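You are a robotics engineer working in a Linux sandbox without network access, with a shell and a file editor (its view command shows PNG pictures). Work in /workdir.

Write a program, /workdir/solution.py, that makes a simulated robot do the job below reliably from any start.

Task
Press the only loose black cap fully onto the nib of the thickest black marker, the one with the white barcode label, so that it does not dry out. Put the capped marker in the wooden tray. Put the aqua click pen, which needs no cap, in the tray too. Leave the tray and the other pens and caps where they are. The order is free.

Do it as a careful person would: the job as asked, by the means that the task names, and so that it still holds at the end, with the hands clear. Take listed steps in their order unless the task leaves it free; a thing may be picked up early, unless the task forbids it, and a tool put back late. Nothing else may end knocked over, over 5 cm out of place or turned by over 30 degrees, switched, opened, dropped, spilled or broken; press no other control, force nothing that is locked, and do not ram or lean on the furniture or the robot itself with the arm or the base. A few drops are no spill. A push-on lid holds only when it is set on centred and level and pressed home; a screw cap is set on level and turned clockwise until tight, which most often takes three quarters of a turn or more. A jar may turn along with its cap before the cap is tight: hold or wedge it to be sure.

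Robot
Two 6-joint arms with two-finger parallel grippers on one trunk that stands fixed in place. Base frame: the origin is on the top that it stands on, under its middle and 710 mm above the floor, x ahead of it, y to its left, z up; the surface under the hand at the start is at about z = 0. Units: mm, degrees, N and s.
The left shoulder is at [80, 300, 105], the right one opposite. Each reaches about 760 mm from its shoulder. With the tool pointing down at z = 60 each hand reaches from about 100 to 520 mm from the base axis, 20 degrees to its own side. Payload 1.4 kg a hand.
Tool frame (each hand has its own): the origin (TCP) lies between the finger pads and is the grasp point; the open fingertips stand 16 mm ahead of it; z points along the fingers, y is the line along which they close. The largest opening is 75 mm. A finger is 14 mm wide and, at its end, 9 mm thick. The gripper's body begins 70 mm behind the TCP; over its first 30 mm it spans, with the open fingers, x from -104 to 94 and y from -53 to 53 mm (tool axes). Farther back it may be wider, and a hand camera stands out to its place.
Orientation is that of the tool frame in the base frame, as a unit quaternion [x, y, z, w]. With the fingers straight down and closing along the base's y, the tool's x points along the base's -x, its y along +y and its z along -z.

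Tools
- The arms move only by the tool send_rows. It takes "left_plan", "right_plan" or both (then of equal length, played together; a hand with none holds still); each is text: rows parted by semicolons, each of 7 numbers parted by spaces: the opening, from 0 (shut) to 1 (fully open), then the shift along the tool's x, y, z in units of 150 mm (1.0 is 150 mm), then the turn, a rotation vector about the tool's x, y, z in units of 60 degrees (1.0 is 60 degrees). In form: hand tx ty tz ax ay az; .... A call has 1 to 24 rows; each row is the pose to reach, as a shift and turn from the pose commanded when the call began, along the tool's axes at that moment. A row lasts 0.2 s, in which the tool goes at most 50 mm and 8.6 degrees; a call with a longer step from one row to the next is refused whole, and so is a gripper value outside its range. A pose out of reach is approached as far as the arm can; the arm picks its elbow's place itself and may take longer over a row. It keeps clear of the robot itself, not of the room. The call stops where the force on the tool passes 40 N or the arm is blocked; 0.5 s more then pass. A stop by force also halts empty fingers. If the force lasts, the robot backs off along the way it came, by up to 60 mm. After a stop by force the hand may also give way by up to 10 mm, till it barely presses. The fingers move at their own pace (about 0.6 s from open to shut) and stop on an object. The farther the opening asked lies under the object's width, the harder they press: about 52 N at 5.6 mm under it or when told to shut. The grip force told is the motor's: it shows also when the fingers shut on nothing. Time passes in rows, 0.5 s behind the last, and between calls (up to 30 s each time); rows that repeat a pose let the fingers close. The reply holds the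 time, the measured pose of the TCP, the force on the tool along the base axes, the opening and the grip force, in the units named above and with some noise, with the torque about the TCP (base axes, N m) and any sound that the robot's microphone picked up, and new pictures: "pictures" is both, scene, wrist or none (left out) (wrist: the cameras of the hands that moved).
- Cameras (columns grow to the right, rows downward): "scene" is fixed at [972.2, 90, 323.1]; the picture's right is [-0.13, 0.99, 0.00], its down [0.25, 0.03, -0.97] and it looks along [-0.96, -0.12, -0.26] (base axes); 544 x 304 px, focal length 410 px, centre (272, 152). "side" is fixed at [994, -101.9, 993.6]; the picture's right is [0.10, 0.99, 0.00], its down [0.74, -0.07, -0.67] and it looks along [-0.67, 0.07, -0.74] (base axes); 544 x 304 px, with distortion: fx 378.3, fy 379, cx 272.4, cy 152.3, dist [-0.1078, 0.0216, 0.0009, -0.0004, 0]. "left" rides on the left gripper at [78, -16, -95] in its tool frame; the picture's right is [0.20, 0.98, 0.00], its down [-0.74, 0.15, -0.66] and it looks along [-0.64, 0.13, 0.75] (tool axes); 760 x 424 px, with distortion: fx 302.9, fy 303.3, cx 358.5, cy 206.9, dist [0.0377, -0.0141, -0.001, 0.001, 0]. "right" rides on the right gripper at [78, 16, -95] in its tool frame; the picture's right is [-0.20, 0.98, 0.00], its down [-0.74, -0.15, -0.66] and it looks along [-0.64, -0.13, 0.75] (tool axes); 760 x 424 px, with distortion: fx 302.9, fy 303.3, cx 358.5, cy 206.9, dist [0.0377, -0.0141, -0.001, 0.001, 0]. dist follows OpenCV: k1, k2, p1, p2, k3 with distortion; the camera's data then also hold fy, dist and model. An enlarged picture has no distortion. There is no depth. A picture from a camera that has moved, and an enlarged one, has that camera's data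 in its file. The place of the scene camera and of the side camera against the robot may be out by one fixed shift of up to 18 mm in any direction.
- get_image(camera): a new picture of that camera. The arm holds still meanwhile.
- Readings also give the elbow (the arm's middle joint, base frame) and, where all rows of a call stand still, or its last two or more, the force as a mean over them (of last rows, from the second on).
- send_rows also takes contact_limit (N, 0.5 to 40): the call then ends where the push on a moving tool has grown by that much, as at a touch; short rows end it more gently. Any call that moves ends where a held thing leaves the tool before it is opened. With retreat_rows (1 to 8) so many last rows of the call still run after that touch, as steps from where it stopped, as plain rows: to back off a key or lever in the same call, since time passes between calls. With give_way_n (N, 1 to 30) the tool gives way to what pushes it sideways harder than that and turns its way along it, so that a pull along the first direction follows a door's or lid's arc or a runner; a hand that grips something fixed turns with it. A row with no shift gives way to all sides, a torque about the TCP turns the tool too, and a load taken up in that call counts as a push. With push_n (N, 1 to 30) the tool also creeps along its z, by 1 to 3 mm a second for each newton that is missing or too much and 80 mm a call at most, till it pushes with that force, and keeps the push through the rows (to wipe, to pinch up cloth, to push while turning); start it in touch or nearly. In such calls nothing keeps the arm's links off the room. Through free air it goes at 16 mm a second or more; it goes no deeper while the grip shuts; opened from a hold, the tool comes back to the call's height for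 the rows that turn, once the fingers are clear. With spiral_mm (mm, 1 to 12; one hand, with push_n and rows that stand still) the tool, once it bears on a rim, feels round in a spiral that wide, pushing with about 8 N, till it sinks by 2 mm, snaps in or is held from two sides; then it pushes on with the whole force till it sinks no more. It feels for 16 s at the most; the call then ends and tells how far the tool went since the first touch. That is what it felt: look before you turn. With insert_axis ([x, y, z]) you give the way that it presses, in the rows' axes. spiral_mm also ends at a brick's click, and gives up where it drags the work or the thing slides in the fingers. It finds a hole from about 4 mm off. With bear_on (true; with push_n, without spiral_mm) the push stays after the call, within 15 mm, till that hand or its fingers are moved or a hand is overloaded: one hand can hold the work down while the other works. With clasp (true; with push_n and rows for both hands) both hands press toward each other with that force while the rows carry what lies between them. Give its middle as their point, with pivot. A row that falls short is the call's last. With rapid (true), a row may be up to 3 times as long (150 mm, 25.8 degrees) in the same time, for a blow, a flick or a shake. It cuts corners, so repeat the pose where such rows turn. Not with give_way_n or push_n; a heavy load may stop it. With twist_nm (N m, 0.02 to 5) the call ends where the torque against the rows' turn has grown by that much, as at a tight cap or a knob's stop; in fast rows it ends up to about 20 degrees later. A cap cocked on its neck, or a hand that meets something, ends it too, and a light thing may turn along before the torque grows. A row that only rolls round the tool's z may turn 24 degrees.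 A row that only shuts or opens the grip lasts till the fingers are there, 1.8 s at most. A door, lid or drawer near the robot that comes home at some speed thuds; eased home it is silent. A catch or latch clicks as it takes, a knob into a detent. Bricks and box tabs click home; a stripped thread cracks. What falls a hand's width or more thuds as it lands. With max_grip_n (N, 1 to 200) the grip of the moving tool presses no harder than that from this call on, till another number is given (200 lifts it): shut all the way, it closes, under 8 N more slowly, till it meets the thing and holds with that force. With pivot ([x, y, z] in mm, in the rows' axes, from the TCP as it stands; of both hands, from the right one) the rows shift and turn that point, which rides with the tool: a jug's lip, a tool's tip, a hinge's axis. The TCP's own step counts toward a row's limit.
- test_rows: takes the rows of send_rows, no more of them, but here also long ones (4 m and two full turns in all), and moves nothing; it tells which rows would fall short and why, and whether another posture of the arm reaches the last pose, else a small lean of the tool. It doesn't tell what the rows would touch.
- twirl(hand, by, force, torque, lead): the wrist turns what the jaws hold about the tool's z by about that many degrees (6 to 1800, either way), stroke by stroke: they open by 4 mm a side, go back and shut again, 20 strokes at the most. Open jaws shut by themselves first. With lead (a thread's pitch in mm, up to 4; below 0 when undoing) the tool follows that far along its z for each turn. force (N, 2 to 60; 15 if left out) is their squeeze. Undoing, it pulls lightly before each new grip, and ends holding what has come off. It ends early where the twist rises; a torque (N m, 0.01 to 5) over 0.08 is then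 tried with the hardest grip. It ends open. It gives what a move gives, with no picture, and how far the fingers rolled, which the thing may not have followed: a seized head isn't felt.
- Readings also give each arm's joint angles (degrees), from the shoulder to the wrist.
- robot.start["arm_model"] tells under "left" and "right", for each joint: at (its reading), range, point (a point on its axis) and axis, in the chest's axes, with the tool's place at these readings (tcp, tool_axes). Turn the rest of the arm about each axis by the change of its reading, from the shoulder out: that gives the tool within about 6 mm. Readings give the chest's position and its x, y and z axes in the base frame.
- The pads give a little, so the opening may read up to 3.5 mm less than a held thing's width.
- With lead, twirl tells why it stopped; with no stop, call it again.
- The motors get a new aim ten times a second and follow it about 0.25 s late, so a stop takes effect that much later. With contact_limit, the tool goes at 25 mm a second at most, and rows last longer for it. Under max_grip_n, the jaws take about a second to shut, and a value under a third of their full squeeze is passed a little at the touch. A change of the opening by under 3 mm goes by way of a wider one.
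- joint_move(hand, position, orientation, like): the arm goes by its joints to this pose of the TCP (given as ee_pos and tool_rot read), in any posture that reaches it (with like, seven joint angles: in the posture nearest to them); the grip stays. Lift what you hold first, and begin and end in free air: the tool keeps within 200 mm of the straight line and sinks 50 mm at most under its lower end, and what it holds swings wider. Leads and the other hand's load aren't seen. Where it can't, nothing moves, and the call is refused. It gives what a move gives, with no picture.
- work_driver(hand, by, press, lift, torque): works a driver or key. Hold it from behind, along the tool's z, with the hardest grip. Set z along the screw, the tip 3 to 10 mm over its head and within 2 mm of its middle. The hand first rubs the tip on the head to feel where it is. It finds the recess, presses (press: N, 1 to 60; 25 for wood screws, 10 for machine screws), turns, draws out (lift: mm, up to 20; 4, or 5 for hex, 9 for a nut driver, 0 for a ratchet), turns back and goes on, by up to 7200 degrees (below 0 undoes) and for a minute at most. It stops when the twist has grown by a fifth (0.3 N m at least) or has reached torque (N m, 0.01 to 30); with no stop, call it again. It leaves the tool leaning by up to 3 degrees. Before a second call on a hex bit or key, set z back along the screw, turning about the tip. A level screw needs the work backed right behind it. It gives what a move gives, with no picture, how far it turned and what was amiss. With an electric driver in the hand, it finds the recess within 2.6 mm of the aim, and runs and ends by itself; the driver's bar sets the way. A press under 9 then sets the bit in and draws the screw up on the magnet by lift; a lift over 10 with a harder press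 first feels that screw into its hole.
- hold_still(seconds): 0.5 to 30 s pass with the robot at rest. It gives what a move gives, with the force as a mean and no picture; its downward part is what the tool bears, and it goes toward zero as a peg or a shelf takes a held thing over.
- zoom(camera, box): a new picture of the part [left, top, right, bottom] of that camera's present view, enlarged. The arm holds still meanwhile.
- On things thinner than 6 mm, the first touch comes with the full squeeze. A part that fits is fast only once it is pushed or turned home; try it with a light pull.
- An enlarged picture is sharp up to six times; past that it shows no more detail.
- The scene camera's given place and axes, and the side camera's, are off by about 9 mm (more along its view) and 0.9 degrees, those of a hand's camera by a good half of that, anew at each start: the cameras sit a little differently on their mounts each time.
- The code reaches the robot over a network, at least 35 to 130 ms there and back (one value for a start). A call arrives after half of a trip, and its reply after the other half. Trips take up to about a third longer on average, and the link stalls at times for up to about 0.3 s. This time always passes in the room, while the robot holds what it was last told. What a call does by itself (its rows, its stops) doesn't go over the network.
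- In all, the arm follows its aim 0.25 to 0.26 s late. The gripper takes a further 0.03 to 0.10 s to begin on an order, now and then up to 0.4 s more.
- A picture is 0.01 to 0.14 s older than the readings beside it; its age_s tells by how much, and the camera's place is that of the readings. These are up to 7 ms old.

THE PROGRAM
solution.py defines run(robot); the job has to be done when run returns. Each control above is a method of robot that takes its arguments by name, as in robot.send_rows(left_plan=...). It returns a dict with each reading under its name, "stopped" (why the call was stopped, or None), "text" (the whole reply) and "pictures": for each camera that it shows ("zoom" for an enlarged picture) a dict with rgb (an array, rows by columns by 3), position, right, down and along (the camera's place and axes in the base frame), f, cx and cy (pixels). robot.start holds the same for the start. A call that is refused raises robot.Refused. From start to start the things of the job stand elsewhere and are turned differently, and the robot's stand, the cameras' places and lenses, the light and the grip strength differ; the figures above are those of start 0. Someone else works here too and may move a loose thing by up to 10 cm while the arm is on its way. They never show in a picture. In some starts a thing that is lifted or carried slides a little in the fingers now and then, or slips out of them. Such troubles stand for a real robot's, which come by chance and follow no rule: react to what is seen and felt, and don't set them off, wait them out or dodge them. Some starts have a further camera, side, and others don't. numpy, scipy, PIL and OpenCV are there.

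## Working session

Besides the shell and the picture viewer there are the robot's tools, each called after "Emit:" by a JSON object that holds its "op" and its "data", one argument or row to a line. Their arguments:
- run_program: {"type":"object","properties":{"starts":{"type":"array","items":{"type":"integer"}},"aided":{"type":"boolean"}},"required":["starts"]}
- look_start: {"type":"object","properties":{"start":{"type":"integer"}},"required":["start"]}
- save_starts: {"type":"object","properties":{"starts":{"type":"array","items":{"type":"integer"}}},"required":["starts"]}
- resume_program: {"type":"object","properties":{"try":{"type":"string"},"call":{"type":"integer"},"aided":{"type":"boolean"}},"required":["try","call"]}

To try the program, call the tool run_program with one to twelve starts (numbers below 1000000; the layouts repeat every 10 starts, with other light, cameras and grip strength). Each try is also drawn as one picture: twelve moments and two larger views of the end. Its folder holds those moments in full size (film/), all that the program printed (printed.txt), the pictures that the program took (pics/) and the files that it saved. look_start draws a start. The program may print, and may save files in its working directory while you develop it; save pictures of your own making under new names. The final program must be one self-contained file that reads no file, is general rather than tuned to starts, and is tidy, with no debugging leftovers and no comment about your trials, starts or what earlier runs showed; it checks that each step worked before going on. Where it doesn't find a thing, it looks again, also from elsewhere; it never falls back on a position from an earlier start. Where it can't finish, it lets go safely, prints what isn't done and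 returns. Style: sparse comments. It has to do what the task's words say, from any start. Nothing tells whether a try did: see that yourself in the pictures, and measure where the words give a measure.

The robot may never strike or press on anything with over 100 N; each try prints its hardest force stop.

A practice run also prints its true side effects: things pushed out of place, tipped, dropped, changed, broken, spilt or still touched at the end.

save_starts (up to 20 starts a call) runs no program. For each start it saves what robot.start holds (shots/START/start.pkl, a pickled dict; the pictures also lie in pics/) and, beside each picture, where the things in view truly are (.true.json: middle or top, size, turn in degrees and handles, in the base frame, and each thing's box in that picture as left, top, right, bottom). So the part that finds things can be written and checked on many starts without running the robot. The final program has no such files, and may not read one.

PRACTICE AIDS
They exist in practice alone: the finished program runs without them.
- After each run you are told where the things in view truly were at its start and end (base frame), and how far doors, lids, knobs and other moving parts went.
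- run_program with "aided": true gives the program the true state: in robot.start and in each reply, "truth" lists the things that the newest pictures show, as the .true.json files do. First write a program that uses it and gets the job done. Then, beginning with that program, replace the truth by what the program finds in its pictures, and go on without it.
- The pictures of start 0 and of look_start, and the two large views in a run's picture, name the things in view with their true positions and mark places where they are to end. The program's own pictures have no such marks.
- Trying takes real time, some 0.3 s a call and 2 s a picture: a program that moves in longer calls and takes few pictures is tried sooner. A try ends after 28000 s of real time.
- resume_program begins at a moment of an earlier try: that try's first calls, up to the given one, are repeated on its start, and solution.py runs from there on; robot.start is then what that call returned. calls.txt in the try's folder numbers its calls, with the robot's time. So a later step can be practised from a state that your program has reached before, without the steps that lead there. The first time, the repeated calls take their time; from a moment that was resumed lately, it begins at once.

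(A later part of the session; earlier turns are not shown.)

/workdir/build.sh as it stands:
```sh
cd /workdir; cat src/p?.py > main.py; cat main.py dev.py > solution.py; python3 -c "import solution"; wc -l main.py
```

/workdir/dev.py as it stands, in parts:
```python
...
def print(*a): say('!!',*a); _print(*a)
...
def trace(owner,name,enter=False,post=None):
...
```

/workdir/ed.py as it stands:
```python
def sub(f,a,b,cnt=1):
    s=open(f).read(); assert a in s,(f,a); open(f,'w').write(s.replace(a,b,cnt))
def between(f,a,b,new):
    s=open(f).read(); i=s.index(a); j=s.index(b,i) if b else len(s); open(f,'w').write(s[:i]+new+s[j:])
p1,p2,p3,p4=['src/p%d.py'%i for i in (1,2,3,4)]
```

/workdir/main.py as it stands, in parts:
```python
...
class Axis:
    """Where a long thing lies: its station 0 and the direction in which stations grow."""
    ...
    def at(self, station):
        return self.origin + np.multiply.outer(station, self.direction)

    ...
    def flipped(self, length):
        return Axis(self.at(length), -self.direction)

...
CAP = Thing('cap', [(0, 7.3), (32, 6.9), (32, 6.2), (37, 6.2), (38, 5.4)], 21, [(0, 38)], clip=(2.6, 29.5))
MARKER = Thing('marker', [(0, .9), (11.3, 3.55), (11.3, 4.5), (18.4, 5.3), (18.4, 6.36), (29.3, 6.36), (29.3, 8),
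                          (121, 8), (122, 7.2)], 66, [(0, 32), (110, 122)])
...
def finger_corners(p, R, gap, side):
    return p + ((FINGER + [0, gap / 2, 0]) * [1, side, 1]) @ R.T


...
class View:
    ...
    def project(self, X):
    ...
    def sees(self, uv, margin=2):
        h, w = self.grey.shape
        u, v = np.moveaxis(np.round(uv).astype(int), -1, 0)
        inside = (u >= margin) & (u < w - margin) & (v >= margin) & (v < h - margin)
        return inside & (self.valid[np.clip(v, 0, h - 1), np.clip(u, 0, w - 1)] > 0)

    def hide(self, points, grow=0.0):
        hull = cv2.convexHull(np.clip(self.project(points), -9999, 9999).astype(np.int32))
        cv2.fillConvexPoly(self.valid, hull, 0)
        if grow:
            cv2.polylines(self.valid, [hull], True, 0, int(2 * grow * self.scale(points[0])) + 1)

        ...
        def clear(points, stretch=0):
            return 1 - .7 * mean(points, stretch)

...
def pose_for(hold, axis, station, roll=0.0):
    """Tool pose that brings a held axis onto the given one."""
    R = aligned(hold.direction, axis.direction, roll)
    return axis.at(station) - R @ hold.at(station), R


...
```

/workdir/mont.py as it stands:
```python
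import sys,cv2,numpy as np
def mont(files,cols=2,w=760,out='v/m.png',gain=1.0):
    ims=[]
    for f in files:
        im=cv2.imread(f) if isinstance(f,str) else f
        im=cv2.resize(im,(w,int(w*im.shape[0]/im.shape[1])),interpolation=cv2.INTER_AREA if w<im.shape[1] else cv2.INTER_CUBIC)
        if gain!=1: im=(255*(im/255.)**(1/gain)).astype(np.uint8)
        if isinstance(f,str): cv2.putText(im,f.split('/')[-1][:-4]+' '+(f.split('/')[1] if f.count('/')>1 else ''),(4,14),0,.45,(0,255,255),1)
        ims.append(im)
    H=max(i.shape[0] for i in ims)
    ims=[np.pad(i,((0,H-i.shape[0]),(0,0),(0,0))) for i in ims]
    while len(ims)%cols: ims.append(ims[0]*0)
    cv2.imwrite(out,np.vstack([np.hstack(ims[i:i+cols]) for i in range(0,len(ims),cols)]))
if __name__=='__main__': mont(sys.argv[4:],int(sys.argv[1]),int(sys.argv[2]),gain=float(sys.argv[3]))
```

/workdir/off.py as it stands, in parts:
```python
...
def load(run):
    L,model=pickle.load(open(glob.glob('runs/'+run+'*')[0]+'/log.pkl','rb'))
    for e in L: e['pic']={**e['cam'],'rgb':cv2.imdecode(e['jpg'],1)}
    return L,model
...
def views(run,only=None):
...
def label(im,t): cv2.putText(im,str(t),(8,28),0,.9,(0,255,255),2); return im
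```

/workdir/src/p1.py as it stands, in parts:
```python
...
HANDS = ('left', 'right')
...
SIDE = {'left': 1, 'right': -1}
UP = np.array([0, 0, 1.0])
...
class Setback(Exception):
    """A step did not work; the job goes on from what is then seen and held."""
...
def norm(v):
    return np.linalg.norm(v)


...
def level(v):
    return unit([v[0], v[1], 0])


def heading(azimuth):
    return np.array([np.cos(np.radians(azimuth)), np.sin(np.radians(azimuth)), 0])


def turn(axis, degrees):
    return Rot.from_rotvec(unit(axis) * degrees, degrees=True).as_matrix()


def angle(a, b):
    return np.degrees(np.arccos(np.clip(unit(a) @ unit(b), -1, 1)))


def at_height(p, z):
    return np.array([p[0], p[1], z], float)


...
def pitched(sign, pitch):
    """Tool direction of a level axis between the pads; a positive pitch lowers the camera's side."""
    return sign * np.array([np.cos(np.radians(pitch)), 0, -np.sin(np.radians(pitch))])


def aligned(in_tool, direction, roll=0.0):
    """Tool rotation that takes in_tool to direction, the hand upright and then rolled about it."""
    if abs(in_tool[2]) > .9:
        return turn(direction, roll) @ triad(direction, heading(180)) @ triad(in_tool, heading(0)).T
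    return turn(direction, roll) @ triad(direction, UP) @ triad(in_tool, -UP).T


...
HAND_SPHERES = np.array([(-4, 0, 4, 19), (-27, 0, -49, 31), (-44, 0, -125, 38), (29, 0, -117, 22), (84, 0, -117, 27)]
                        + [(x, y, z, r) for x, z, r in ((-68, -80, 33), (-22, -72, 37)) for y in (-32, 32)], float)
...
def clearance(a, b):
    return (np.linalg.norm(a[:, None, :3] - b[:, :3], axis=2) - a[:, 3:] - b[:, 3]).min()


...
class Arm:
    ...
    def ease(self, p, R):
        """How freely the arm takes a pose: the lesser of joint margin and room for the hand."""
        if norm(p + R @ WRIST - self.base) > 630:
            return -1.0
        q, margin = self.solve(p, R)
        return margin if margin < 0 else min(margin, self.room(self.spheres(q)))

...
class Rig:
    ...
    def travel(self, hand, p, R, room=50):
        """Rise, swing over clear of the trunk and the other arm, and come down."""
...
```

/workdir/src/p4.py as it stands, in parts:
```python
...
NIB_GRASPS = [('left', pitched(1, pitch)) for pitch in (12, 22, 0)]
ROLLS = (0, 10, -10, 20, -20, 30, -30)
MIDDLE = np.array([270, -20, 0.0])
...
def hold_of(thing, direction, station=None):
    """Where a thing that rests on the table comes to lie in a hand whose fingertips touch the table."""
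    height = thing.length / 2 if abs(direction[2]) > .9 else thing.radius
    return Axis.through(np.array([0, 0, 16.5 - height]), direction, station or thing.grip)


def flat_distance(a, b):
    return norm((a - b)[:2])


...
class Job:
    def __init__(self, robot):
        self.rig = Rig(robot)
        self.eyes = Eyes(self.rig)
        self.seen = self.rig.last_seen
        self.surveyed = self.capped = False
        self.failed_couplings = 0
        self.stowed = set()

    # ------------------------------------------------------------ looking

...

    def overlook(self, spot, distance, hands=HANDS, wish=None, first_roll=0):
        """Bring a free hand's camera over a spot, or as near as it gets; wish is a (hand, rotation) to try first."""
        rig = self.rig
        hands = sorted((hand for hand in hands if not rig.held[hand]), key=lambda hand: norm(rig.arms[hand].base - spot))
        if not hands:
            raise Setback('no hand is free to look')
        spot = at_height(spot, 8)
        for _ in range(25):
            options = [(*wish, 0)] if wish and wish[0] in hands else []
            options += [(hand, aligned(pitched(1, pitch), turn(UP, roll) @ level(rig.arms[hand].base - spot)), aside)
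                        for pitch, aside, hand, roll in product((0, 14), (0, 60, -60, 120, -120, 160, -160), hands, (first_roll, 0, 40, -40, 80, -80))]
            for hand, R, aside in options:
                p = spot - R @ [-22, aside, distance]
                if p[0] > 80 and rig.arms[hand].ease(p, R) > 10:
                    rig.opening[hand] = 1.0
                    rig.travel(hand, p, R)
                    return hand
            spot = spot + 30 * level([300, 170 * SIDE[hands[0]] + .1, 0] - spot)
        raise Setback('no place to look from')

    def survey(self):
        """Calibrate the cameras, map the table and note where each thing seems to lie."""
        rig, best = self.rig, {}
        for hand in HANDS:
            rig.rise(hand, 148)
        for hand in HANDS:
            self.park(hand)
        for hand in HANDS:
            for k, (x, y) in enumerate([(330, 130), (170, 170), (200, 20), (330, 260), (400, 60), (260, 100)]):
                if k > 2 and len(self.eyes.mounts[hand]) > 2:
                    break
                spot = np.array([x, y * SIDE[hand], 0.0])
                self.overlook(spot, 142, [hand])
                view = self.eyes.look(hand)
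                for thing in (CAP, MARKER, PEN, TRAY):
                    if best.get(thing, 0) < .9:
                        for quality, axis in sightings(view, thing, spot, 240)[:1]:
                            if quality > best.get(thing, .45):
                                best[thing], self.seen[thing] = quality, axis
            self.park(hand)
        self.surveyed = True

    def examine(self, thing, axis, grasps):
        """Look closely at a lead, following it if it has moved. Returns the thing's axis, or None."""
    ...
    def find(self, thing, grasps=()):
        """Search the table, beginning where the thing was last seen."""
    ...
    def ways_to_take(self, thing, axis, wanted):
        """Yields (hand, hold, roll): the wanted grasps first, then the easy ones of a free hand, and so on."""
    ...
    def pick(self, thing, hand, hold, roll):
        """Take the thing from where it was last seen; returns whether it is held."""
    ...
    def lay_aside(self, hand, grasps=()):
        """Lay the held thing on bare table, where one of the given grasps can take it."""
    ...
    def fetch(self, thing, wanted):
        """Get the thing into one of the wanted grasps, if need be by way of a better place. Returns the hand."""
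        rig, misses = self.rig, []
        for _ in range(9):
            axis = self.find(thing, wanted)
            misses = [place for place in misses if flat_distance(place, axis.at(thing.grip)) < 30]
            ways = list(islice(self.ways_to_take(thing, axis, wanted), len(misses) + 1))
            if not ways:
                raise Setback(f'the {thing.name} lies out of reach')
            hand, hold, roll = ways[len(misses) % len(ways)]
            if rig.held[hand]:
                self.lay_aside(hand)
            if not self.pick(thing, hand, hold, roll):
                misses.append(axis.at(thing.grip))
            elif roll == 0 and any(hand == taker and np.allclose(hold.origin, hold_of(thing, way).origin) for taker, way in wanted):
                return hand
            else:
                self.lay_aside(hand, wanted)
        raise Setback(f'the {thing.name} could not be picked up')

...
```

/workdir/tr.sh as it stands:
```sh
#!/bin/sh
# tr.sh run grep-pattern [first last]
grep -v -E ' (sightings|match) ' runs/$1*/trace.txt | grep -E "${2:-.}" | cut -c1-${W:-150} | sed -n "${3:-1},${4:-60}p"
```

```bash
cd /workdir && cat > e8.py <<'E'
from ed import *
between(p4,"    def overlook(self","    def survey(self",'''    def viewpoint(self, spot, distance, hands, wish, first_roll):
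        """A (hand, position, rotation) from which the camera has the spot in view, or else comes nearest to that."""
        arms = self.rig.arms
        for _ in range(25):
            options = [(*wish, 0)] if wish and wish[0] in hands else []
            for pitch, aside, hand, roll in product((0, 14), ASIDE, hands, (first_roll, 0, 40, -40, 80, -80, 105, -105)):
                options.append((hand, aligned(pitched(1, pitch), turn(UP, roll) @ level(arms[hand].base - spot)), aside))
            for hand, R, aside in options:
                p = spot - R @ [-22, aside, distance]
                if p[0] > 80 and arms[hand].ease(p, R) > 10:
                    return hand, p, R
            spot = spot + 30 * level([300, 170 * SIDE[hands[0]] + .1, 0] - spot)
        raise Setback('no place to look from')

    def overlook(self, spot, distance, hands=HANDS, wish=None, first_roll=0):
        """Bring a free hand's camera over a spot; wish is a (hand, rotation) to try first. Returns the hand."""
        rig = self.rig
        hands = sorted((hand for hand in hands if not rig.held[hand]), key=lambda hand: norm(rig.arms[hand].base - spot))
        if not hands:
            raise Setback('no hand is free to look')
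        hand, p, R = self.viewpoint(at_height(spot, 8), distance, hands, wish, first_roll)
        rig.opening[hand] = 1.0
        rig.travel(hand, p, R)
        return hand

''')
sub(p4,"ROLLS = (0,","ASIDE = (0, 60, -60, 120, -120, 160, -160)\nROLLS = (0,")
sub(p4,"""        rig, misses = self.rig, []
        for _ in range(9):
            axis = self.find(thing, wanted)
            misses = [place for place in misses if flat_distance(place, axis.at(thing.grip)) < 30]
            ways = list(islice(self.ways_to_take(thing, axis, wanted), len(misses) + 1))
            if not ways:
                raise Setback(f'the {thing.name} lies out of reach')
            hand, hold, roll = ways[len(misses) % len(ways)]
            if rig.held[hand]:
                self.lay_aside(hand)
            if not self.pick(thing, hand, hold, roll):
                misses.append(axis.at(thing.grip))
            elif roll == 0 and any(hand == taker and np.allclose(hold.origin, hold_of(thing, way).origin) for taker, way in wanted):
                return hand
            else:
                self.lay_aside(hand, wanted)
""","""        for _ in range(9):
            axis = self.find(thing, wanted)
            misses = sum(flat_distance(place, axis.at(thing.grip)) < 30 for place in self.missed_at)
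            ways = list(islice(self.ways_to_take(thing, axis, wanted), misses + 1))
            if not ways:
                raise Setback(f'the {thing.name} lies out of reach')
            hand, hold, roll = ways[misses % len(ways)]
            if self.rig.held[hand]:
                self.lay_aside(hand)
            self.missed_at.append(axis.at(thing.grip))
            if self.pick(thing, hand, hold, roll):
                self.missed_at.clear()
                if roll == 0 and any(hand == taker and np.allclose(hold.origin, hold_of(thing, way).origin) for taker, way in wanted):
                    return hand
                self.lay_aside(hand, wanted)
""")
sub(p4,"        self.stowed = set()\n\n","        self.missed_at = []\n        self.stowed = set()\n\n")
E
python3 e8.py; cat > t31.py <<'E'
from off import *
from multiprocessing import Pool
V=views('018_start30',only=[1,2,3,4,5,6,7]); eyes=V[0].eyes
L,model=load('018_start30'); 
class R: start={**L[0]['state'],'arm_model':model}
job=Job(R)
def one(x,y,d,hands):
    spot=np.array([x,y,8.]); hands=sorted(hands,key=lambda h:norm(job.rig.arms[h].base-spot))
    hand,p,Rr=job.viewpoint(spot,d,hands,None,0)
    lens=eyes.lens[hand]; lens.valid[:]=1
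    for side in (1,-1): lens.hide(finger_corners(np.zeros(3),np.eye(3),75,side),1.5)
    pts=(spot+np.outer(np.linspace(-61,61,9),heading(90))-p)@Rr
    s=lens.sees(lens.project(pts),4)
    return '%s%d/%2.0f'%(hand[0],s.sum(),angle(spot-(p+Rr@lens.position),-UP))
def row(y): return '%3d '%y+' | '.join(one(x,y,105,HANDS)+' '+one(x,y,142,HANDS) for x in (90,110,130,150,170,190))
with Pool(2) as pool: print('\n'.join(pool.map(row,(0,60,120,160,200,230,260,290,320))))
E
time python3 t31.py
```

```text
  0 l9/33 l9/37 | l9/27 l9/37 | l9/27 l9/37 | l9/27 l9/37 | l9/27 l9/37 | l9/27 l9/37
 60 l9/27 l9/37 | l9/27 l9/37 | l9/27 l9/37 | l9/27 l9/37 | l9/27 l9/37 | l9/27 l9/37
120 l9/27 r9/38 | l9/27 r9/38 | l9/27 r9/38 | l9/27 l9/37 | l9/27 l9/37 | l9/27 l9/37
160 l9/33 r9/38 | l8/27 r9/38 | l9/27 r9/38 | l9/27 r9/38 | l9/27 r9/38 | l9/27 r9/38
200 l9/28 r9/43 | l9/33 r9/43 | l9/33 r9/43 | l9/33 r9/43 | l9/27 l9/45 | l9/27 l9/45
230 l9/41 r9/43 | l9/41 r9/43 | l9/41 r9/43 | l9/33 r9/43 | l9/33 r9/46 | l9/27 l9/45
260 l9/41 r9/46 | l9/41 r9/46 | l9/41 r8/48 | l9/41 l9/49 | l9/33 l9/46 | l9/33 l9/49
290 l9/46 r0/52 | l9/41 l9/52 | l9/41 l9/51 | l9/41 l9/48 | l9/33 l9/49 | l9/33 l9/49
320 l9/46 l8/54 | l9/41 l3/41 | l9/41 l9/51 | l9/41 l9/53 | l7/33 l9/52 | l9/33 l9/49
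real	1m0.278s
user	1m44.476s
sys	0m0.643s
```

```bash
cd /workdir && sh build.sh && cat > sm.sh <<'E'
#!/bin/sh
for d in runs/$1*; do echo "${d##*t}: $(grep -E 'look_down None|pick  -> False|!! [^D]|meet the|examine.*None|heard: (thud|pop)|> pick' $d/trace.txt | sed -E 's/^ *([0-9]+) c[0-9]+ +p[0-9]+ +//; s/examine //; s/> pick ([a-z]+) ?[a-z]* (l|r)(eft|ight).*/\1:\2/; s/TEXT.*meet the (.{6}).*/MEET/; s/pick  -> False/MISS/; s/look_down None/gone/; s/Setback: //; s/ +/ /g' | tr '\n' ';' | cut -c1-${W:-400})"; done
E
chmod +x sm.sh; ./sm.sh 018
```

```text
1510 main.py
30: marker:l;cap:r;capped:r;aqua:l;aqua:r;gone;MISS;aqua:r;
31: marker None;marker:l;cap:r;!! the nib missed the cap;capped:r;aqua:l;aqua:r;
32: marker:l;cap:r;capped:r;aqua:l;aqua:r;
34: marker:l;cap:r;capped:r;aqua:r;
35: marker:l;cap:r;capped:r;aqua:l;aqua:r;
36: marker:l;cap:r;capped:r;aqua:l;gone;MISS;aqua:l;aqua:r;
37: marker:l;cap:r;capped:r;aqua:l;aqua:r;
38: marker:l;cap:r;!! the cap slipped from the right hand;cap:r;capped:r;aqua:l;aqua:r;gone;MISS;aqua:r;
39: marker:l;gone;MISS;marker None;marker None;marker:r;marker:l;cap:r;capped:r;aqua:l;aqua:r;
40: marker:l;gone;MISS;marker:l;cap:r;capped:r;aqua:l;aqua:r;
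```

Emit:
{"op": "run_program", "data": {
  "starts": [43,53,63,41]
}}

```text
start 43: the program crashed; ended at 1383 s after 562 calls; force stops 0; side effects: none; picture: runs/026_start43/film.png
truly, at the start (base frame, mm): thick black marker middle [130.0, 169.0, 8.0], turned -180.0 degrees; wooden pen tray middle [387.0, -165.0, 12.0], turned -32.0 degrees; aqua click pen middle [410.0, 64.0, 5.0], turned -160.0 degrees; pen holder middle [427.0, 376.0, 51.0], turned -83.0 degrees; black brush pen middle [323.0, 284.0, 5.0], turned -98.0 degrees; black double marker middle [317.0, 272.0, 5.0], turned -99.0 degrees; phone stand middle [402.0, -423.0, 37.0], turned -114.0 degrees; peach gel pen middle [296.0, 265.0, 5.0], turned -99.0 degrees; black sign pen middle [307.0, 239.0, 5.0], turned -99.0 degrees; grey twin-tip pen middle [287.0, 256.0, 4.0], turned -100.0 degrees; olive gel pen middle [283.0, 329.0, 4.0], turned -94.0 degrees; grey rollerball pen middle [284.0, 365.0, 5.0], turned -92.0 degrees; long double marker cap middle [252.0, 283.0, 6.0], turned 81.0 degrees; white gel pen cap middle [290.0, 156.0, 4.0], turned -90.0 degrees; pen button middle [391.0, 117.0, 4.0], slid to -0.0 (shut 0.0, open 5.0); long grey twin marker cap middle [313.0, 127.0, 12.0], turned -88.0 degrees
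truly, at the end (base frame, mm): thick black marker middle [85.0, 252.0, 9.0], turned 177.0 degrees; wooden pen tray middle [387.0, -165.0, 12.0], turned -32.0 degrees; aqua click pen middle [410.0, 64.0, 5.0], turned -160.0 degrees; pen button middle [391.0, 117.0, 4.0], slid to -0.0 (shut 0.0, open 5.0); plain twin-tip pen cap middle [322.0, 62.0, 4.0], turned -142.0 degrees; long black twin marker cap middle [312.0, 81.0, 4.0], turned -90.0 degrees; peach gel pen cap middle [307.0, 44.0, 5.0], turned -170.0 degrees; long fine liner cap middle [311.0, 101.0, 5.0], turned -90.0 degrees; long grey twin marker cap middle [313.0, 127.0, 12.0], turned -88.0 degrees; blue gel pen cap middle [300.0, 116.0, 9.0], turned -89.0 degrees; olive gel pen cap middle [400.0, -36.0, 4.0], turned 81.0 degrees; frosted gel pen cap middle [319.0, -13.0, 4.0], turned -102.0 degrees; black twin marker middle [272.0, 82.0, 4.0], turned -90.0 degrees; clipped twin-tip pen cap middle [263.0, 22.0, 5.0], turned -158.0 degrees; grey twin marker middle [274.0, 126.0, 11.0], turned -88.0 degrees; black fine liner middle [271.0, 101.0, 4.0], turned -90.0 degrees
truly, parts that move: pen button slides from 0 (shut) to 5 (open) mm: -0 at the start, -0 to -0 on the way, -0 at the end; broad pen nib turns from 0 (shut) to 2 (open) degrees: 0 at the start, 0 to 0 on the way, 0 at the end; third album page turns from 0 (shut) to 152 (open) degrees: -0 at the start, -0 to -0 on the way, -0 at the end; second album page turns from 0 (shut) to 156 (open) degrees: -0 at the start, -0 to -0 on the way, -0 at the end; album cover turns from 0 (shut) to 178 (open) degrees: -0 at the start, -0 to -0 on the way, -0 at the end
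Setback: the marker slipped from the left hand
Setback: the marker is not found
Setback: the marker is not found
Setback: the marker lies out of reach
Traceback (most recent call last):
  File "solution.py", line 1581, in run
    try: _run(robot)
         ~~~~^^^^^^^
  File "solution.py", line 1502, in run
    job.work(attempt)
    ~~~~~~~~^^^^^^^^^
  File "solution.py", line 1458, in work
    self.put_cap_on(attempt)
    ~~~~~~~~~~~~~~~^^^^^^^^^
  File "solution.py", line 1534, in g
    try: r=f(*a,**k)
           ~^^^^^^^^
  File "solution.py", line 1327, in put_cap_on
    self.fetch(thing, grasps)
    ~~~~~~~~~~^^^^^^^^^^^^^^^
  File "solution.py", line 1287, in fetch
    axis = self.find(thing, wanted)
  File "solution.py", line 1534, in g
    try: r=f(*a,**k)
           ~^^^^^^^^
  File "solution.py", line 1177, in find
    view = self.eyes.look(self.overlook(spot, 142))
                          ~~~~~~~~~~~~~^^^^^^^^^^^
  File "solution.py", line 1110, in overlook
    rig.travel(hand, p, R)
    ~~~~~~~~~~^^^^^^^^^^^^
  File "solution.py", line 272, in travel
    self.play({hand: path})
    ~~~~~~~~~^^^^^^^^^^^^^^
  File "solution.py", line 228, in play
    self.note(self.robot.send_rows(**plans, **options))
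    ~~~~~~~~~^^^^^^^^^^^^^^^^^^^^^^^^^^^^^^^^^^^^^^^^^^
  File "solution.py", line 1554, in note
    if NCALL[0]>560: raise RuntimeError('call budget of the trial')
                     ^^^^^^^^^^^^^^^^^^^^^^^^^^^^^^^^^^^^^^^^^^^^^^
RuntimeError: call budget of the trial

start 53: the program ran to its end; ended at 385 s after 206 calls; force stops 0; side effects: none; picture: runs/026_start53/film.png
truly, at the start (base frame, mm): thick black marker middle [130.0, 169.0, 8.0], turned -180.0 degrees; wooden pen tray middle [387.0, -165.0, 12.0], turned -32.0 degrees; aqua click pen middle [410.0, 64.0, 5.0], turned -160.0 degrees; pen holder middle [427.0, 376.0, 51.0], turned -83.0 degrees; black brush pen middle [323.0, 284.0, 5.0], turned -98.0 degrees; black double marker middle [317.0, 272.0, 5.0], turned -99.0 degrees; phone stand middle [402.0, -423.0, 37.0], turned -114.0 degrees; peach gel pen middle [296.0, 265.0, 5.0], turned -99.0 degrees; black sign pen middle [307.0, 239.0, 5.0], turned -99.0 degrees; grey twin-tip pen middle [287.0, 256.0, 4.0], turned -100.0 degrees; olive gel pen middle [283.0, 329.0, 4.0], turned -94.0 degrees; grey rollerball pen middle [284.0, 365.0, 5.0], turned -92.0 degrees; long double marker cap middle [252.0, 283.0, 6.0], turned 81.0 degrees; white gel pen cap middle [290.0, 156.0, 4.0], turned -90.0 degrees; pen button middle [391.0, 117.0, 4.0], slid to -0.0 (shut 0.0, open 5.0); long red twin marker cap middle [312.0, 134.0, 5.0], turned -88.0 degrees
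truly, at the end (base frame, mm): thick black marker middle [396.0, -150.0, 14.0], turned -123.0 degrees; wooden pen tray middle [387.0, -165.0, 12.0], turned -32.0 degrees; aqua click pen middle [380.0, -187.0, 11.0], turned 58.0 degrees; peach gel pen middle [296.0, 265.0, 5.0], turned -99.0 degrees; black double marker middle [317.0, 272.0, 5.0], turned -99.0 degrees; grey twin-tip pen middle [287.0, 256.0, 4.0], turned -100.0 degrees; black brush pen middle [323.0, 284.0, 5.0], turned -98.0 degrees; black sign pen middle [307.0, 239.0, 5.0], turned -99.0 degrees; long double marker cap middle [252.0, 283.0, 6.0], turned 81.0 degrees; olive gel pen middle [283.0, 329.0, 4.0], turned -94.0 degrees; grey rollerball pen middle [284.0, 365.0, 5.0], turned -92.0 degrees; frosted gel pen middle [250.0, 181.0, 4.0], turned -97.0 degrees; white gel pen cap middle [290.0, 156.0, 4.0], turned -90.0 degrees; charcoal pencil guard middle [319.0, 143.0, 4.0], turned -88.0 degrees; white gel pen middle [236.0, 156.0, 4.0], turned -90.0 degrees; black charcoal pencil middle [258.0, 141.0, 4.0], turned -88.0 degrees
truly, parts that move: pen button slides from 0 (shut) to 5 (open) mm: -0 at the start, -0 to -0 on the way, -0 at the end; broad pen nib turns from 0 (shut) to 2 (open) degrees: 0 at the start, 0 to 0 on the way, 0 at the end
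Done: the capped marker and the aqua pen lie in the tray.

start 63: the program ran to its end; ended at 543 s after 291 calls; force stops 0; side effects: none; picture: runs/026_start63/film.png
truly, at the start (base frame, mm): thick black marker middle [130.0, 169.0, 8.0], turned -180.0 degrees; wooden pen tray middle [387.0, -165.0, 12.0], turned -32.0 degrees; aqua click pen middle [410.0, 64.0, 5.0], turned -160.0 degrees; pen holder middle [427.0, 376.0, 51.0], turned -83.0 degrees; black brush pen middle [323.0, 284.0, 5.0], turned -98.0 degrees; black double marker middle [317.0, 272.0, 5.0], turned -99.0 degrees; phone stand middle [402.0, -423.0, 37.0], turned -114.0 degrees; peach gel pen middle [296.0, 265.0, 5.0], turned -99.0 degrees; black sign pen middle [307.0, 239.0, 5.0], turned -99.0 degrees; grey twin-tip pen middle [287.0, 256.0, 4.0], turned -100.0 degrees; olive gel pen middle [283.0, 329.0, 4.0], turned -94.0 degrees; grey rollerball pen middle [284.0, 365.0, 5.0], turned -92.0 degrees; long double marker cap middle [252.0, 283.0, 6.0], turned 81.0 degrees; pen button middle [391.0, 117.0, 4.0], slid to -0.0 (shut 0.0, open 5.0); long red twin marker cap middle [312.0, 134.0, 5.0], turned -88.0 degrees; long grey twin marker cap middle [313.0, 127.0, 12.0], turned -88.0 degrees
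truly, at the end (base frame, mm): thick black marker middle [400.0, -151.0, 13.0], turned 59.0 degrees; wooden pen tray middle [390.0, -161.0, 12.0], turned -32.0 degrees; aqua click pen middle [380.0, -179.0, 10.0], turned 58.0 degrees; peach gel pen middle [296.0, 265.0, 5.0], turned -99.0 degrees; black double marker middle [317.0, 272.0, 5.0], turned -99.0 degrees; grey twin-tip pen middle [287.0, 256.0, 4.0], turned -100.0 degrees; black brush pen middle [323.0, 284.0, 5.0], turned -98.0 degrees; black sign pen middle [307.0, 239.0, 5.0], turned -99.0 degrees; long double marker cap middle [252.0, 283.0, 6.0], turned 81.0 degrees; olive gel pen middle [283.0, 329.0, 4.0], turned -94.0 degrees; grey rollerball pen middle [284.0, 365.0, 5.0], turned -92.0 degrees; frosted gel pen middle [250.0, 181.0, 4.0], turned -97.0 degrees; white gel pen cap middle [290.0, 156.0, 4.0], turned -90.0 degrees; charcoal pencil guard middle [319.0, 143.0, 4.0], turned -88.0 degrees; white gel pen middle [236.0, 156.0, 4.0], turned -90.0 degrees; black charcoal pencil middle [258.0, 141.0, 4.0], turned -88.0 degrees
truly, parts that move: pen button slides from 0 (shut) to 5 (open) mm: -0 at the start, -0 to -0 on the way, -0 at the end; broad pen nib turns from 0 (shut) to 2 (open) degrees: 0 at the start, 0 to 0 on the way, 0 at the end
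Setback: the nib could not be lined up
Setback: the nib could not be lined up
Done: the capped marker and the aqua pen lie in the tray.

start 41: the program ran to its end; ended at 404 s after 204 calls; force stops 0; side effects: none; picture: runs/026_start41/film.png
truly, at the start (base frame, mm): thick black marker middle [180.0, 219.0, 8.0], turned -180.0 degrees; wooden pen tray middle [239.0, -195.0, 12.0], turned 136.0 degrees; aqua click pen middle [460.0, 114.0, 5.0], turned -160.0 degrees; black double marker middle [367.0, 322.0, 5.0], turned -99.0 degrees; black brush pen middle [373.0, 334.0, 5.0], turned -98.0 degrees; black sign pen middle [357.0, 289.0, 5.0], turned -99.0 degrees; peach gel pen middle [346.0, 315.0, 5.0], turned -99.0 degrees; phone stand middle [452.0, -373.0, 37.0], turned -114.0 degrees; grey twin-tip pen middle [337.0, 306.0, 4.0], turned -100.0 degrees; long double marker cap middle [302.0, 333.0, 6.0], turned 81.0 degrees; white gel pen cap middle [340.0, 206.0, 4.0], turned -90.0 degrees; charcoal pencil guard middle [369.0, 193.0, 4.0], turned -88.0 degrees; olive gel pen middle [333.0, 379.0, 4.0], turned -94.0 degrees; long grey twin marker cap middle [363.0, 177.0, 12.0], turned -88.0 degrees; long red twin marker cap middle [362.0, 184.0, 5.0], turned -88.0 degrees; pen holder middle [477.0, 426.0, 51.0], turned -83.0 degrees
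truly, at the end (base frame, mm): thick black marker middle [241.0, -167.0, 13.0], turned -135.0 degrees; wooden pen tray middle [239.0, -195.0, 12.0], turned 136.0 degrees; aqua click pen middle [229.0, -213.0, 10.0], turned 46.0 degrees; pen button middle [269.0, -252.0, 9.0], slid to -0.0 (shut 0.0, open 5.0); frosted gel pen middle [300.0, 231.0, 4.0], turned -97.0 degrees; thick marker cap middle [275.0, -201.0, 14.0], turned 45.0 degrees; grey twin-tip pen middle [337.0, 306.0, 4.0], turned -100.0 degrees; black sign pen middle [357.0, 289.0, 5.0], turned -99.0 degrees; white gel pen middle [286.0, 206.0, 4.0], turned -90.0 degrees; long double marker cap middle [302.0, 333.0, 6.0], turned 81.0 degrees; peach gel pen middle [346.0, 315.0, 5.0], turned -99.0 degrees; black charcoal pencil middle [308.0, 191.0, 4.0], turned -88.0 degrees; white gel pen cap middle [340.0, 206.0, 4.0], turned -90.0 degrees; grey twin marker middle [324.0, 176.0, 11.0], turned -88.0 degrees; black double marker middle [367.0, 322.0, 5.0], turned -99.0 degrees; short grey twin marker cap middle [260.0, 174.0, 11.0], turned 92.0 degrees
truly, parts that move: broad pen nib turns from 0 (shut) to 2 (open) degrees: 0 at the start, 0 to 0 on the way, 0 at the end; pen tip slides from 0 (shut) to 4 (open) mm: 0 at the start, 0 to 0 on the way, 0 at the end; pen button slides from 0 (shut) to 5 (open) mm: -0 at the start, -0 to -0 on the way, -0 at the end
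Done: the capped marker and the aqua pen lie in the tray.
```

```bash
cd /workdir && ./sm.sh 026
```

```text
41: marker None;marker None;marker:l;cap:r;capped:r;aqua:l;aqua:r;
43: marker:l;gone;MISS;marker:l;!! the marker slipped from the left hand;marker None;marker None;marker None;marker None;marker None;marker None;!! the marker is not found;marker None;marker None;marker None;marker None;marker None;marker None;marker None;marker None;!! the marker is not found;marker None;marker None;marker None;marker None;marker None;!! the marker lies out of reach;marker None;marke
53: marker:l;marker:l;cap:r;capped:r;aqua:r;
63: marker:l;gone;MISS;marker None;marker:l;cap:r;MEET;MEET;MEET;MEET;MEET;MEET;!! the nib could not be lined up;MEET;MEET;MEET;MEET;!! the nib could not be lined up;marker:l;cap:r;capped:r;aqua:r;
```

```bash
cd /workdir && W=170 ./tr.sh 026_start43 . 2 24; echo; W=210 ./tr.sh 026_start63 'capping_line|TEXT|see_|!!' 1 16 | sed 's/out of reach, approached as far as the arm can//'
```

```text
   65 c27  p7   > put_cap_on 0
   65 c27  p7    > find marker [[left [ 1.   0.  -0.2]] [left [ 0.9  0.  -0.4]] [left [ 1.  0. -0.]]]
   71 c31  p9     examine marker Ax([125 105  11] az90 el0)
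   71 c31  p9    find  -> Ax([125 105  11] az90 el0)
   71 c31  p9    > pick marker left Ax([-35   0  -1] az0 el15) 0
   81 c34  p10    look_down None
   86 c35  p10   pick  -> False
   86 c35  p10   > find marker [[left [ 1.   0.  -0.2]] [left [ 0.9  0.  -0.4]] [left [ 1.  0. -0.]]]
  104 c42  p13    examine marker Ax([146 175  12] az88 el0)
  104 c42  p13   find  -> Ax([146 175  12] az88 el0)
  104 c42  p13   > pick marker left Ax([-23   0   2] az0 el15) 10
  122 c46  p14    look_down Ax([150 179   5] az90 el0)
  125 c48  p15    look_down Ax([150 179   9] az90 el0)
  130 c50  p15     glide True z=21.5 F=[-1.1, 1.6, -1.0]
  131 c51  p15     glide True z=21.4 F=[0.6, -1.2, 1.2]
  131 c51  p15    touch_down 4.4 z=21.4 F=[0.6, -1.2, 1.2]
  132 c52  p15    grip left 0 gap 15.1 f 52
  133 c53  p15  !! Setback: the marker slipped from the left hand
  133 c53  p15  > recover the marker slipped from the left hand
  134 c54  p15   grip left 40 gap 39.8 f 0
  134 c54  p15  > put_cap_on 1
  134 c54  p15   > find marker [[left [ 1.   0.  -0.2]] [left [ 0.9  0.  -0.4]] [left [ 1.  0. -0.]]]
  144 c58  p16    examine marker None

  183 c73  p20   capping_line 0 -> Ax([200 -75  72] az160 el0)
  203 c80  p21   see_cap True Ax([22 -1  5] az179 el5)
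  206 c83  p22   see_cap True Ax([25  0  0] az-180 el5)
  206 c83  p22   see_nib True depth -1.5 off [ 3.3 31.7 40.5] ang 19.5
  210 c86  p23   see_cap True Ax([25  1  0] az179 el4)
  210 c86  p23   see_nib True depth -17.4 off [0.7 6.5 8.1] ang 5.8
  212 c88  p24   see_cap True Ax([25  1  0] az180 el4)
  212 c88  p24   see_nib True depth -19.2 off [ 0.6 12.9  8. ] ang 6.0
  214 c90  p25   see_cap True Ax([25  1  0] az180 el4)
  214 c90  p25   see_nib True depth -18.7 off [ 0.6 15.1  7.9] ang 5.4
  215 c92  p26   see_cap True Ax([25  0  1] az179 el3)
  215 c92  p26   see_nib True depth -15.2 off [ 0.4 20.1  4.1] ang 3.8
  215 c93  p26    TEXT ['left hand : row 2 (row 2: the arm would meet the other arm; short by 6.0 mm and 1.0 degrees)']
  218 c94  p27   see_cap True Ax([25  1  1] az180 el3)
  218 c94  p27   see_nib True depth -14.5 off [ 0.5 21.   6.1] ang 2.4
  218 c95  p27    TEXT ['left hand : row 1 (row 1: the arm would meet the other arm; short by 6.0 mm and 1.0 degrees)']
```

```bash
cd /workdir && cat > pv.py <<'E'
from off import *
# pv.py run cols width pics...
L,m=load(sys.argv[1])
mont([label(L[int(k)-1]['pic']['rgb'][...,::-1].copy(),k+L[int(k)-1]['hand'][0]) for k in sys.argv[4:]],int(sys.argv[2]),int(sys.argv[3]))
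E
python3 pv.py 026_start63 3 500 21 22 23 24 26 28; cp v/m.png v/a.png; python3 pv.py 026_start43 3 500 13 14 15 16 17 18; grep -n "left the tool" runs/026_start43/trace.txt | head -2
```

```text
(no output)
```

View /workdir/v/a.png

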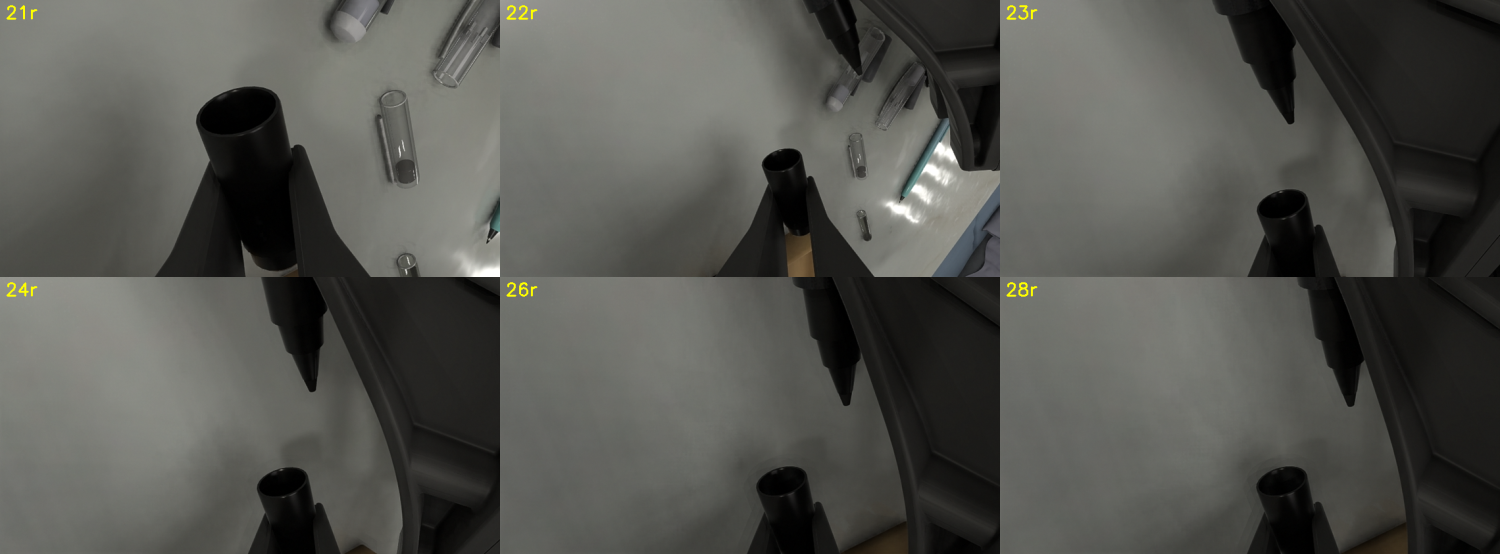

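View /workdir/v/m.png

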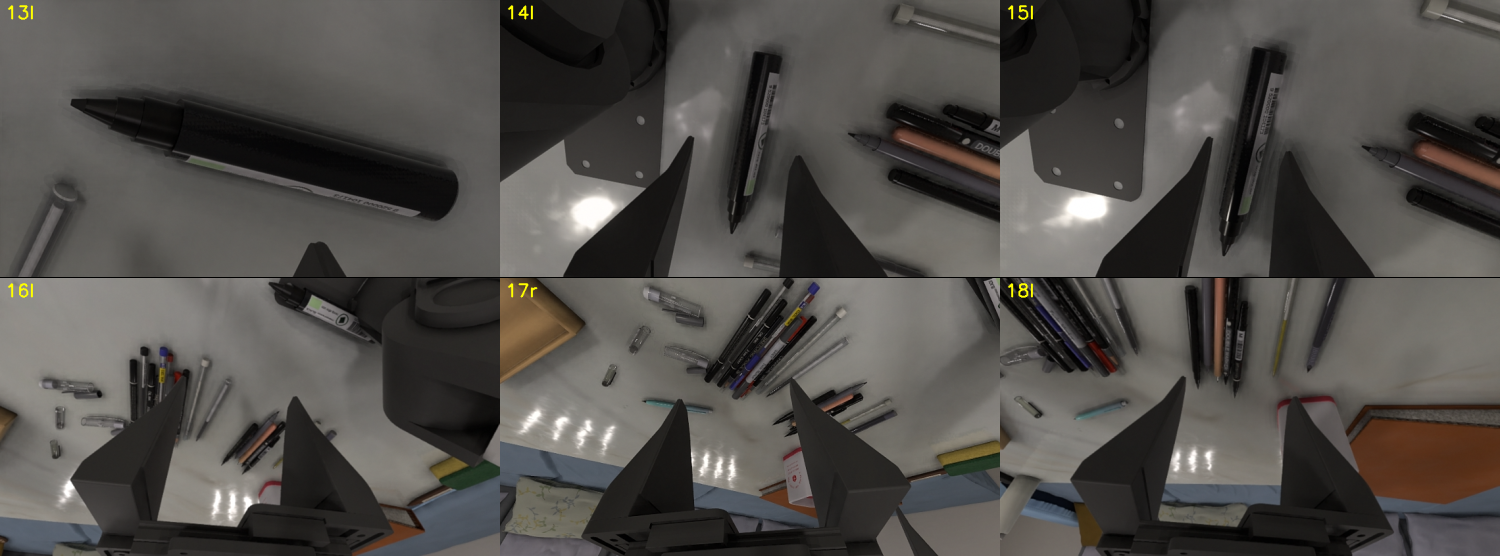

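```bash
cd /workdir && W=150 ./tr.sh 026_start63 'examine|pick|look_down|touch_down|grip|capping_line' 1 20; W=100 ./tr.sh 026_start63 'see_nib|capping_line' 10 40
```

```text
   75 c30  p9     examine marker Ax([125 103  10] az90 el0)
   75 c30  p9    > pick marker left Ax([-35   0  -1] az0 el15) 0
   84 c33  p10    look_down None
   90 c34  p10   pick  -> False
   99 c38  p11    examine marker None
  129 c47  p14    examine marker Ax([92 72  2] az118 el0)
  129 c47  p14   > pick marker left Ax([-66   0   8] az0 el-0) 0
  145 c52  p15    look_down Ax([90 79 13] az115 el0)
  150 c54  p16    look_down Ax([90 79 12] az115 el0)
  155 c56  p16    touch_down 0.3 z=20.8 F=[0.2, 0.6, 0.5]
  156 c57  p16    grip left 0 gap 15.3 f 52
  157 c58  p16   pick  -> True
  168 c64  p18    examine cap Ax([161 -45  15] az176 el0)
  168 c64  p18   > pick cap right Ax([21  0  9] az-180 el0) 0
  174 c67  p19    look_down Ax([157 -47  13] az177 el0)
  178 c69  p20    look_down Ax([158 -49  13] az177 el0)
  181 c71  p20    touch_down -0.7 z=22.0 F=[-1.6, -1.5, 1.2]
  182 c72  p20    grip right 0 gap 14.9 f 52
  183 c73  p20   pick  -> True
  183 c73  p20   capping_line 0 -> Ax([200 -75  72] az160 el0)
  225 c100 p30   see_nib True depth -14.2 off [ 0.6 22.   7.7] ang 1.4
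  231 c104 p30   capping_line 1 -> Ax([215 -45  72] az150 el0)
  240 c112 p32   see_nib True depth -8.1 off [ 2.3 35.6 32.5] ang 18.4
  245 c115 p33   see_nib True depth -17.8 off [0.4 6.7 6.4] ang 4.9
  247 c117 p34   see_nib True depth -17.7 off [ 0.1 12.7  2.2] ang 6.3
  248 c119 p35   see_nib True depth -15.8 off [ 0.3 14.8  3.9] ang 3.4
  250 c121 p36   see_nib True depth -15.7 off [ 0.2 17.7  3.3] ang 3.3
  253 c123 p37   see_nib True depth -18.2 off [-0.6 20.9 -1.1] ang 2.2
  256 c125 p38   see_nib True depth -18.5 off [-0.3 22.   0.4] ang 1.2
  258 c127 p39   see_nib True depth -18.4 off [-0.4 22.   1.5] ang 0.6
  261 c129 p40   see_nib True depth -18.5 off [-0.3 22.6  1.3] ang 0.8
  345 c178 p48   capping_line 2 -> Ax([ 230 -105   72] az170 el0)
  357 c185 p50   see_nib True depth -3.2 off [-11.8   6.1  44. ] ang 1.6
  362 c188 p51   see_nib True depth -12.0 off [ 0.3 -0.6 -1.2] ang 1.6
  363 c190 p52   see_nib True depth -3.8 off [ 0.2 -0.9 -0.7] ang 0.2
  365 c192 p53   see_nib True depth -2.6 off [ 0.  -0.3 -0.1] ang 0.4
```

```bash
cd /workdir && cat > t32.py <<'E'
from off import *
line=Axis(np.array([250,-50,72.]),heading(160))
def sph(p,R): return np.c_[p+HAND_SPHERES[:,:3]@R.T,HAND_SPHERES[:,3]]
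for roll in (45,52,60):
  print('roll',roll)
  for mp in (0,12,22):
    o=[]
    for cp in (0,-8,-15,-22):
        r=sph(*pose_for(hold_of(CAP,pitched(-1,cp)),line.flipped(0),0,roll))
        o.append('%3.0f %3.0f'%tuple(clearance(r[1:],sph(*pose_for(hold_of(MARKER,pitched(1,mp)),line,d,roll))[1:]) for d in (-12,29)))
    print(mp,' | '.join(o))
E
python3 t32.py; for d in runs/01[568]* runs/026*; do grep -E 'pick (marker|cap )|see_nib|!! [^D]' $d/trace.txt | awk -v n=${d##*t} '/pick marker/{m=$0;sub(/.*(left|right) /,"",m)} /pick cap/{c=$0;sub(/.*right /,"",c)} /see_nib/{if(!f){f=1;a=$NF;o=$0;sub(/.*off/,"",o);sub(/ang.*/,"",o); print n,"|",m,"|",c,"|",o,a}}'; done | sed 's/Ax(\[[^]]*\]//g' | cut -c1-110
```

```text
roll 45
0  15  15 |  19  19 |  23  23 |  26  26
12  34  34 |  39  39 |  44  44 |  48  48
22  50  50 |  56  56 |  61  61 |  66  66
roll 52
0  33  33 |  35  35 |  37  37 |  39  39
12  51  51 |  55  55 |  58  58 |  61  61
22  66  66 |  71  71 |  74  74 |  78  78
roll 60
0  52  52 |  53  53 |  54  54 |  55  55
12  70  70 |  72  72 |  74  74 |  75  75
22  84  84 |  87  87 |  90  90 |  92  92
20 | [ 1.   0.  -0.2] 0 | [-1.  -0.  -0.3] 0 |  [-8.  -1.7 38.3]  4.8
21 | [ 1.  0. -0.] 0 | [-1.  -0.  -0.3] 0 |  [-4.5  0.8 24.4]  6.9
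22 | [ 1.   0.  -0.2] 0 | [-1.  -0.  -0.3] 0 |  [-15.7  94.2  92.2]  50.6
24 | [ 1.   0.  -0.2] 0 | [-0.9 -0.  -0.4] 0 |  [-9.8 -5.3 27.1]  4.4
25 | [ 1.   0.  -0.2] 0 | [-1.  -0.  -0.3] 0 |  [-8.6  1.7 35.6]  3.0
26 | [ 1.   0.  -0.2] 0 | [-1.  -0.  -0.3] 0 |  [-7.  -2.8 32.2]  0.9
27 | [ 1.   0.  -0.2] 0 | [-1.  -0.  -0.3] 0 |  [-5.4  0.9 21.2]  5.1
28 | [ 0.9  0.  -0.4] 0 | [-1.  -0.  -0.3] 0 |  [-11.2   0.3  56.9]  4.2
29 | [ 1.   0.  -0.2] 0 | [-1.  -0.  -0.3] 0 |  [-12.8   4.4  49.1]  2.2
23 | [ 1.   0.  -0.2] 0 | [-1. -0.  0.] 0 |  [ 2.  13.  44.1]  1.9
24 | [ 1.  0. -0.] 0 | [-0.9 -0.  -0.4] 0 |  [-9.8 -4.1 30.2]  3.1
27 | [ 1.   0.  -0.2] 0 | [-1.  -0.  -0.3] 0 |  [-5.9  4.9 21.8]  2.1
30 |  az0 el-12) 0 |  az-180 el-15) 0 |  [-7.4  0.7 42.5]  5.5
31 |  az0 el-0) 0 |  az-180 el-15) 0 |  [-4.8 -0.4 27.3]  4.0
32 |  az0 el-12) 0 |  az-180 el-15) 0 |  [ -6.1 -12.   25. ]  3.9
34 |  az0 el-12) 0 |  az-180 el-15) 0 |  [-7.2 -3.6 30.2]  3.1
35 |  az0 el-12) 0 |  az-180 el-15) 0 |  [-7.5  4.6 29.3]  2.1
36 |  az0 el-12) 0 |  az-180 el-15) 0 |  [-5.9  0.3 27.1]  4.0
37 |  az0 el-12) 0 |  az-180 el-15) 0 |  [-4.6  4.  23.7]  3.6
38 |  az0 el-12) 0 |  az-180 el-15) 0 |  [-10.7   2.   48.4]  3.4
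39 |  az0 el-12) 0 |  az-180 el-15) 0 |  [-13.3   2.9  48.9]  4.0
40 |  az0 el-12) 0 |  az-180 el-15) 0 |  [-9.8  1.3 40.2]  4.4
41 |  az0 el-0) 0 |  az-180 el-15) 0 |  [-6.4  0.9 26.7]  3.8
53 |  az0 el-12) 0 |  az-180 el0) 0 |  [ 1.3 15.6 29.4]  5.9
63 |  az0 el-0) 0 |  az-180 el0) 0 |  [ 3.3 31.7 40.5]  19.5
```

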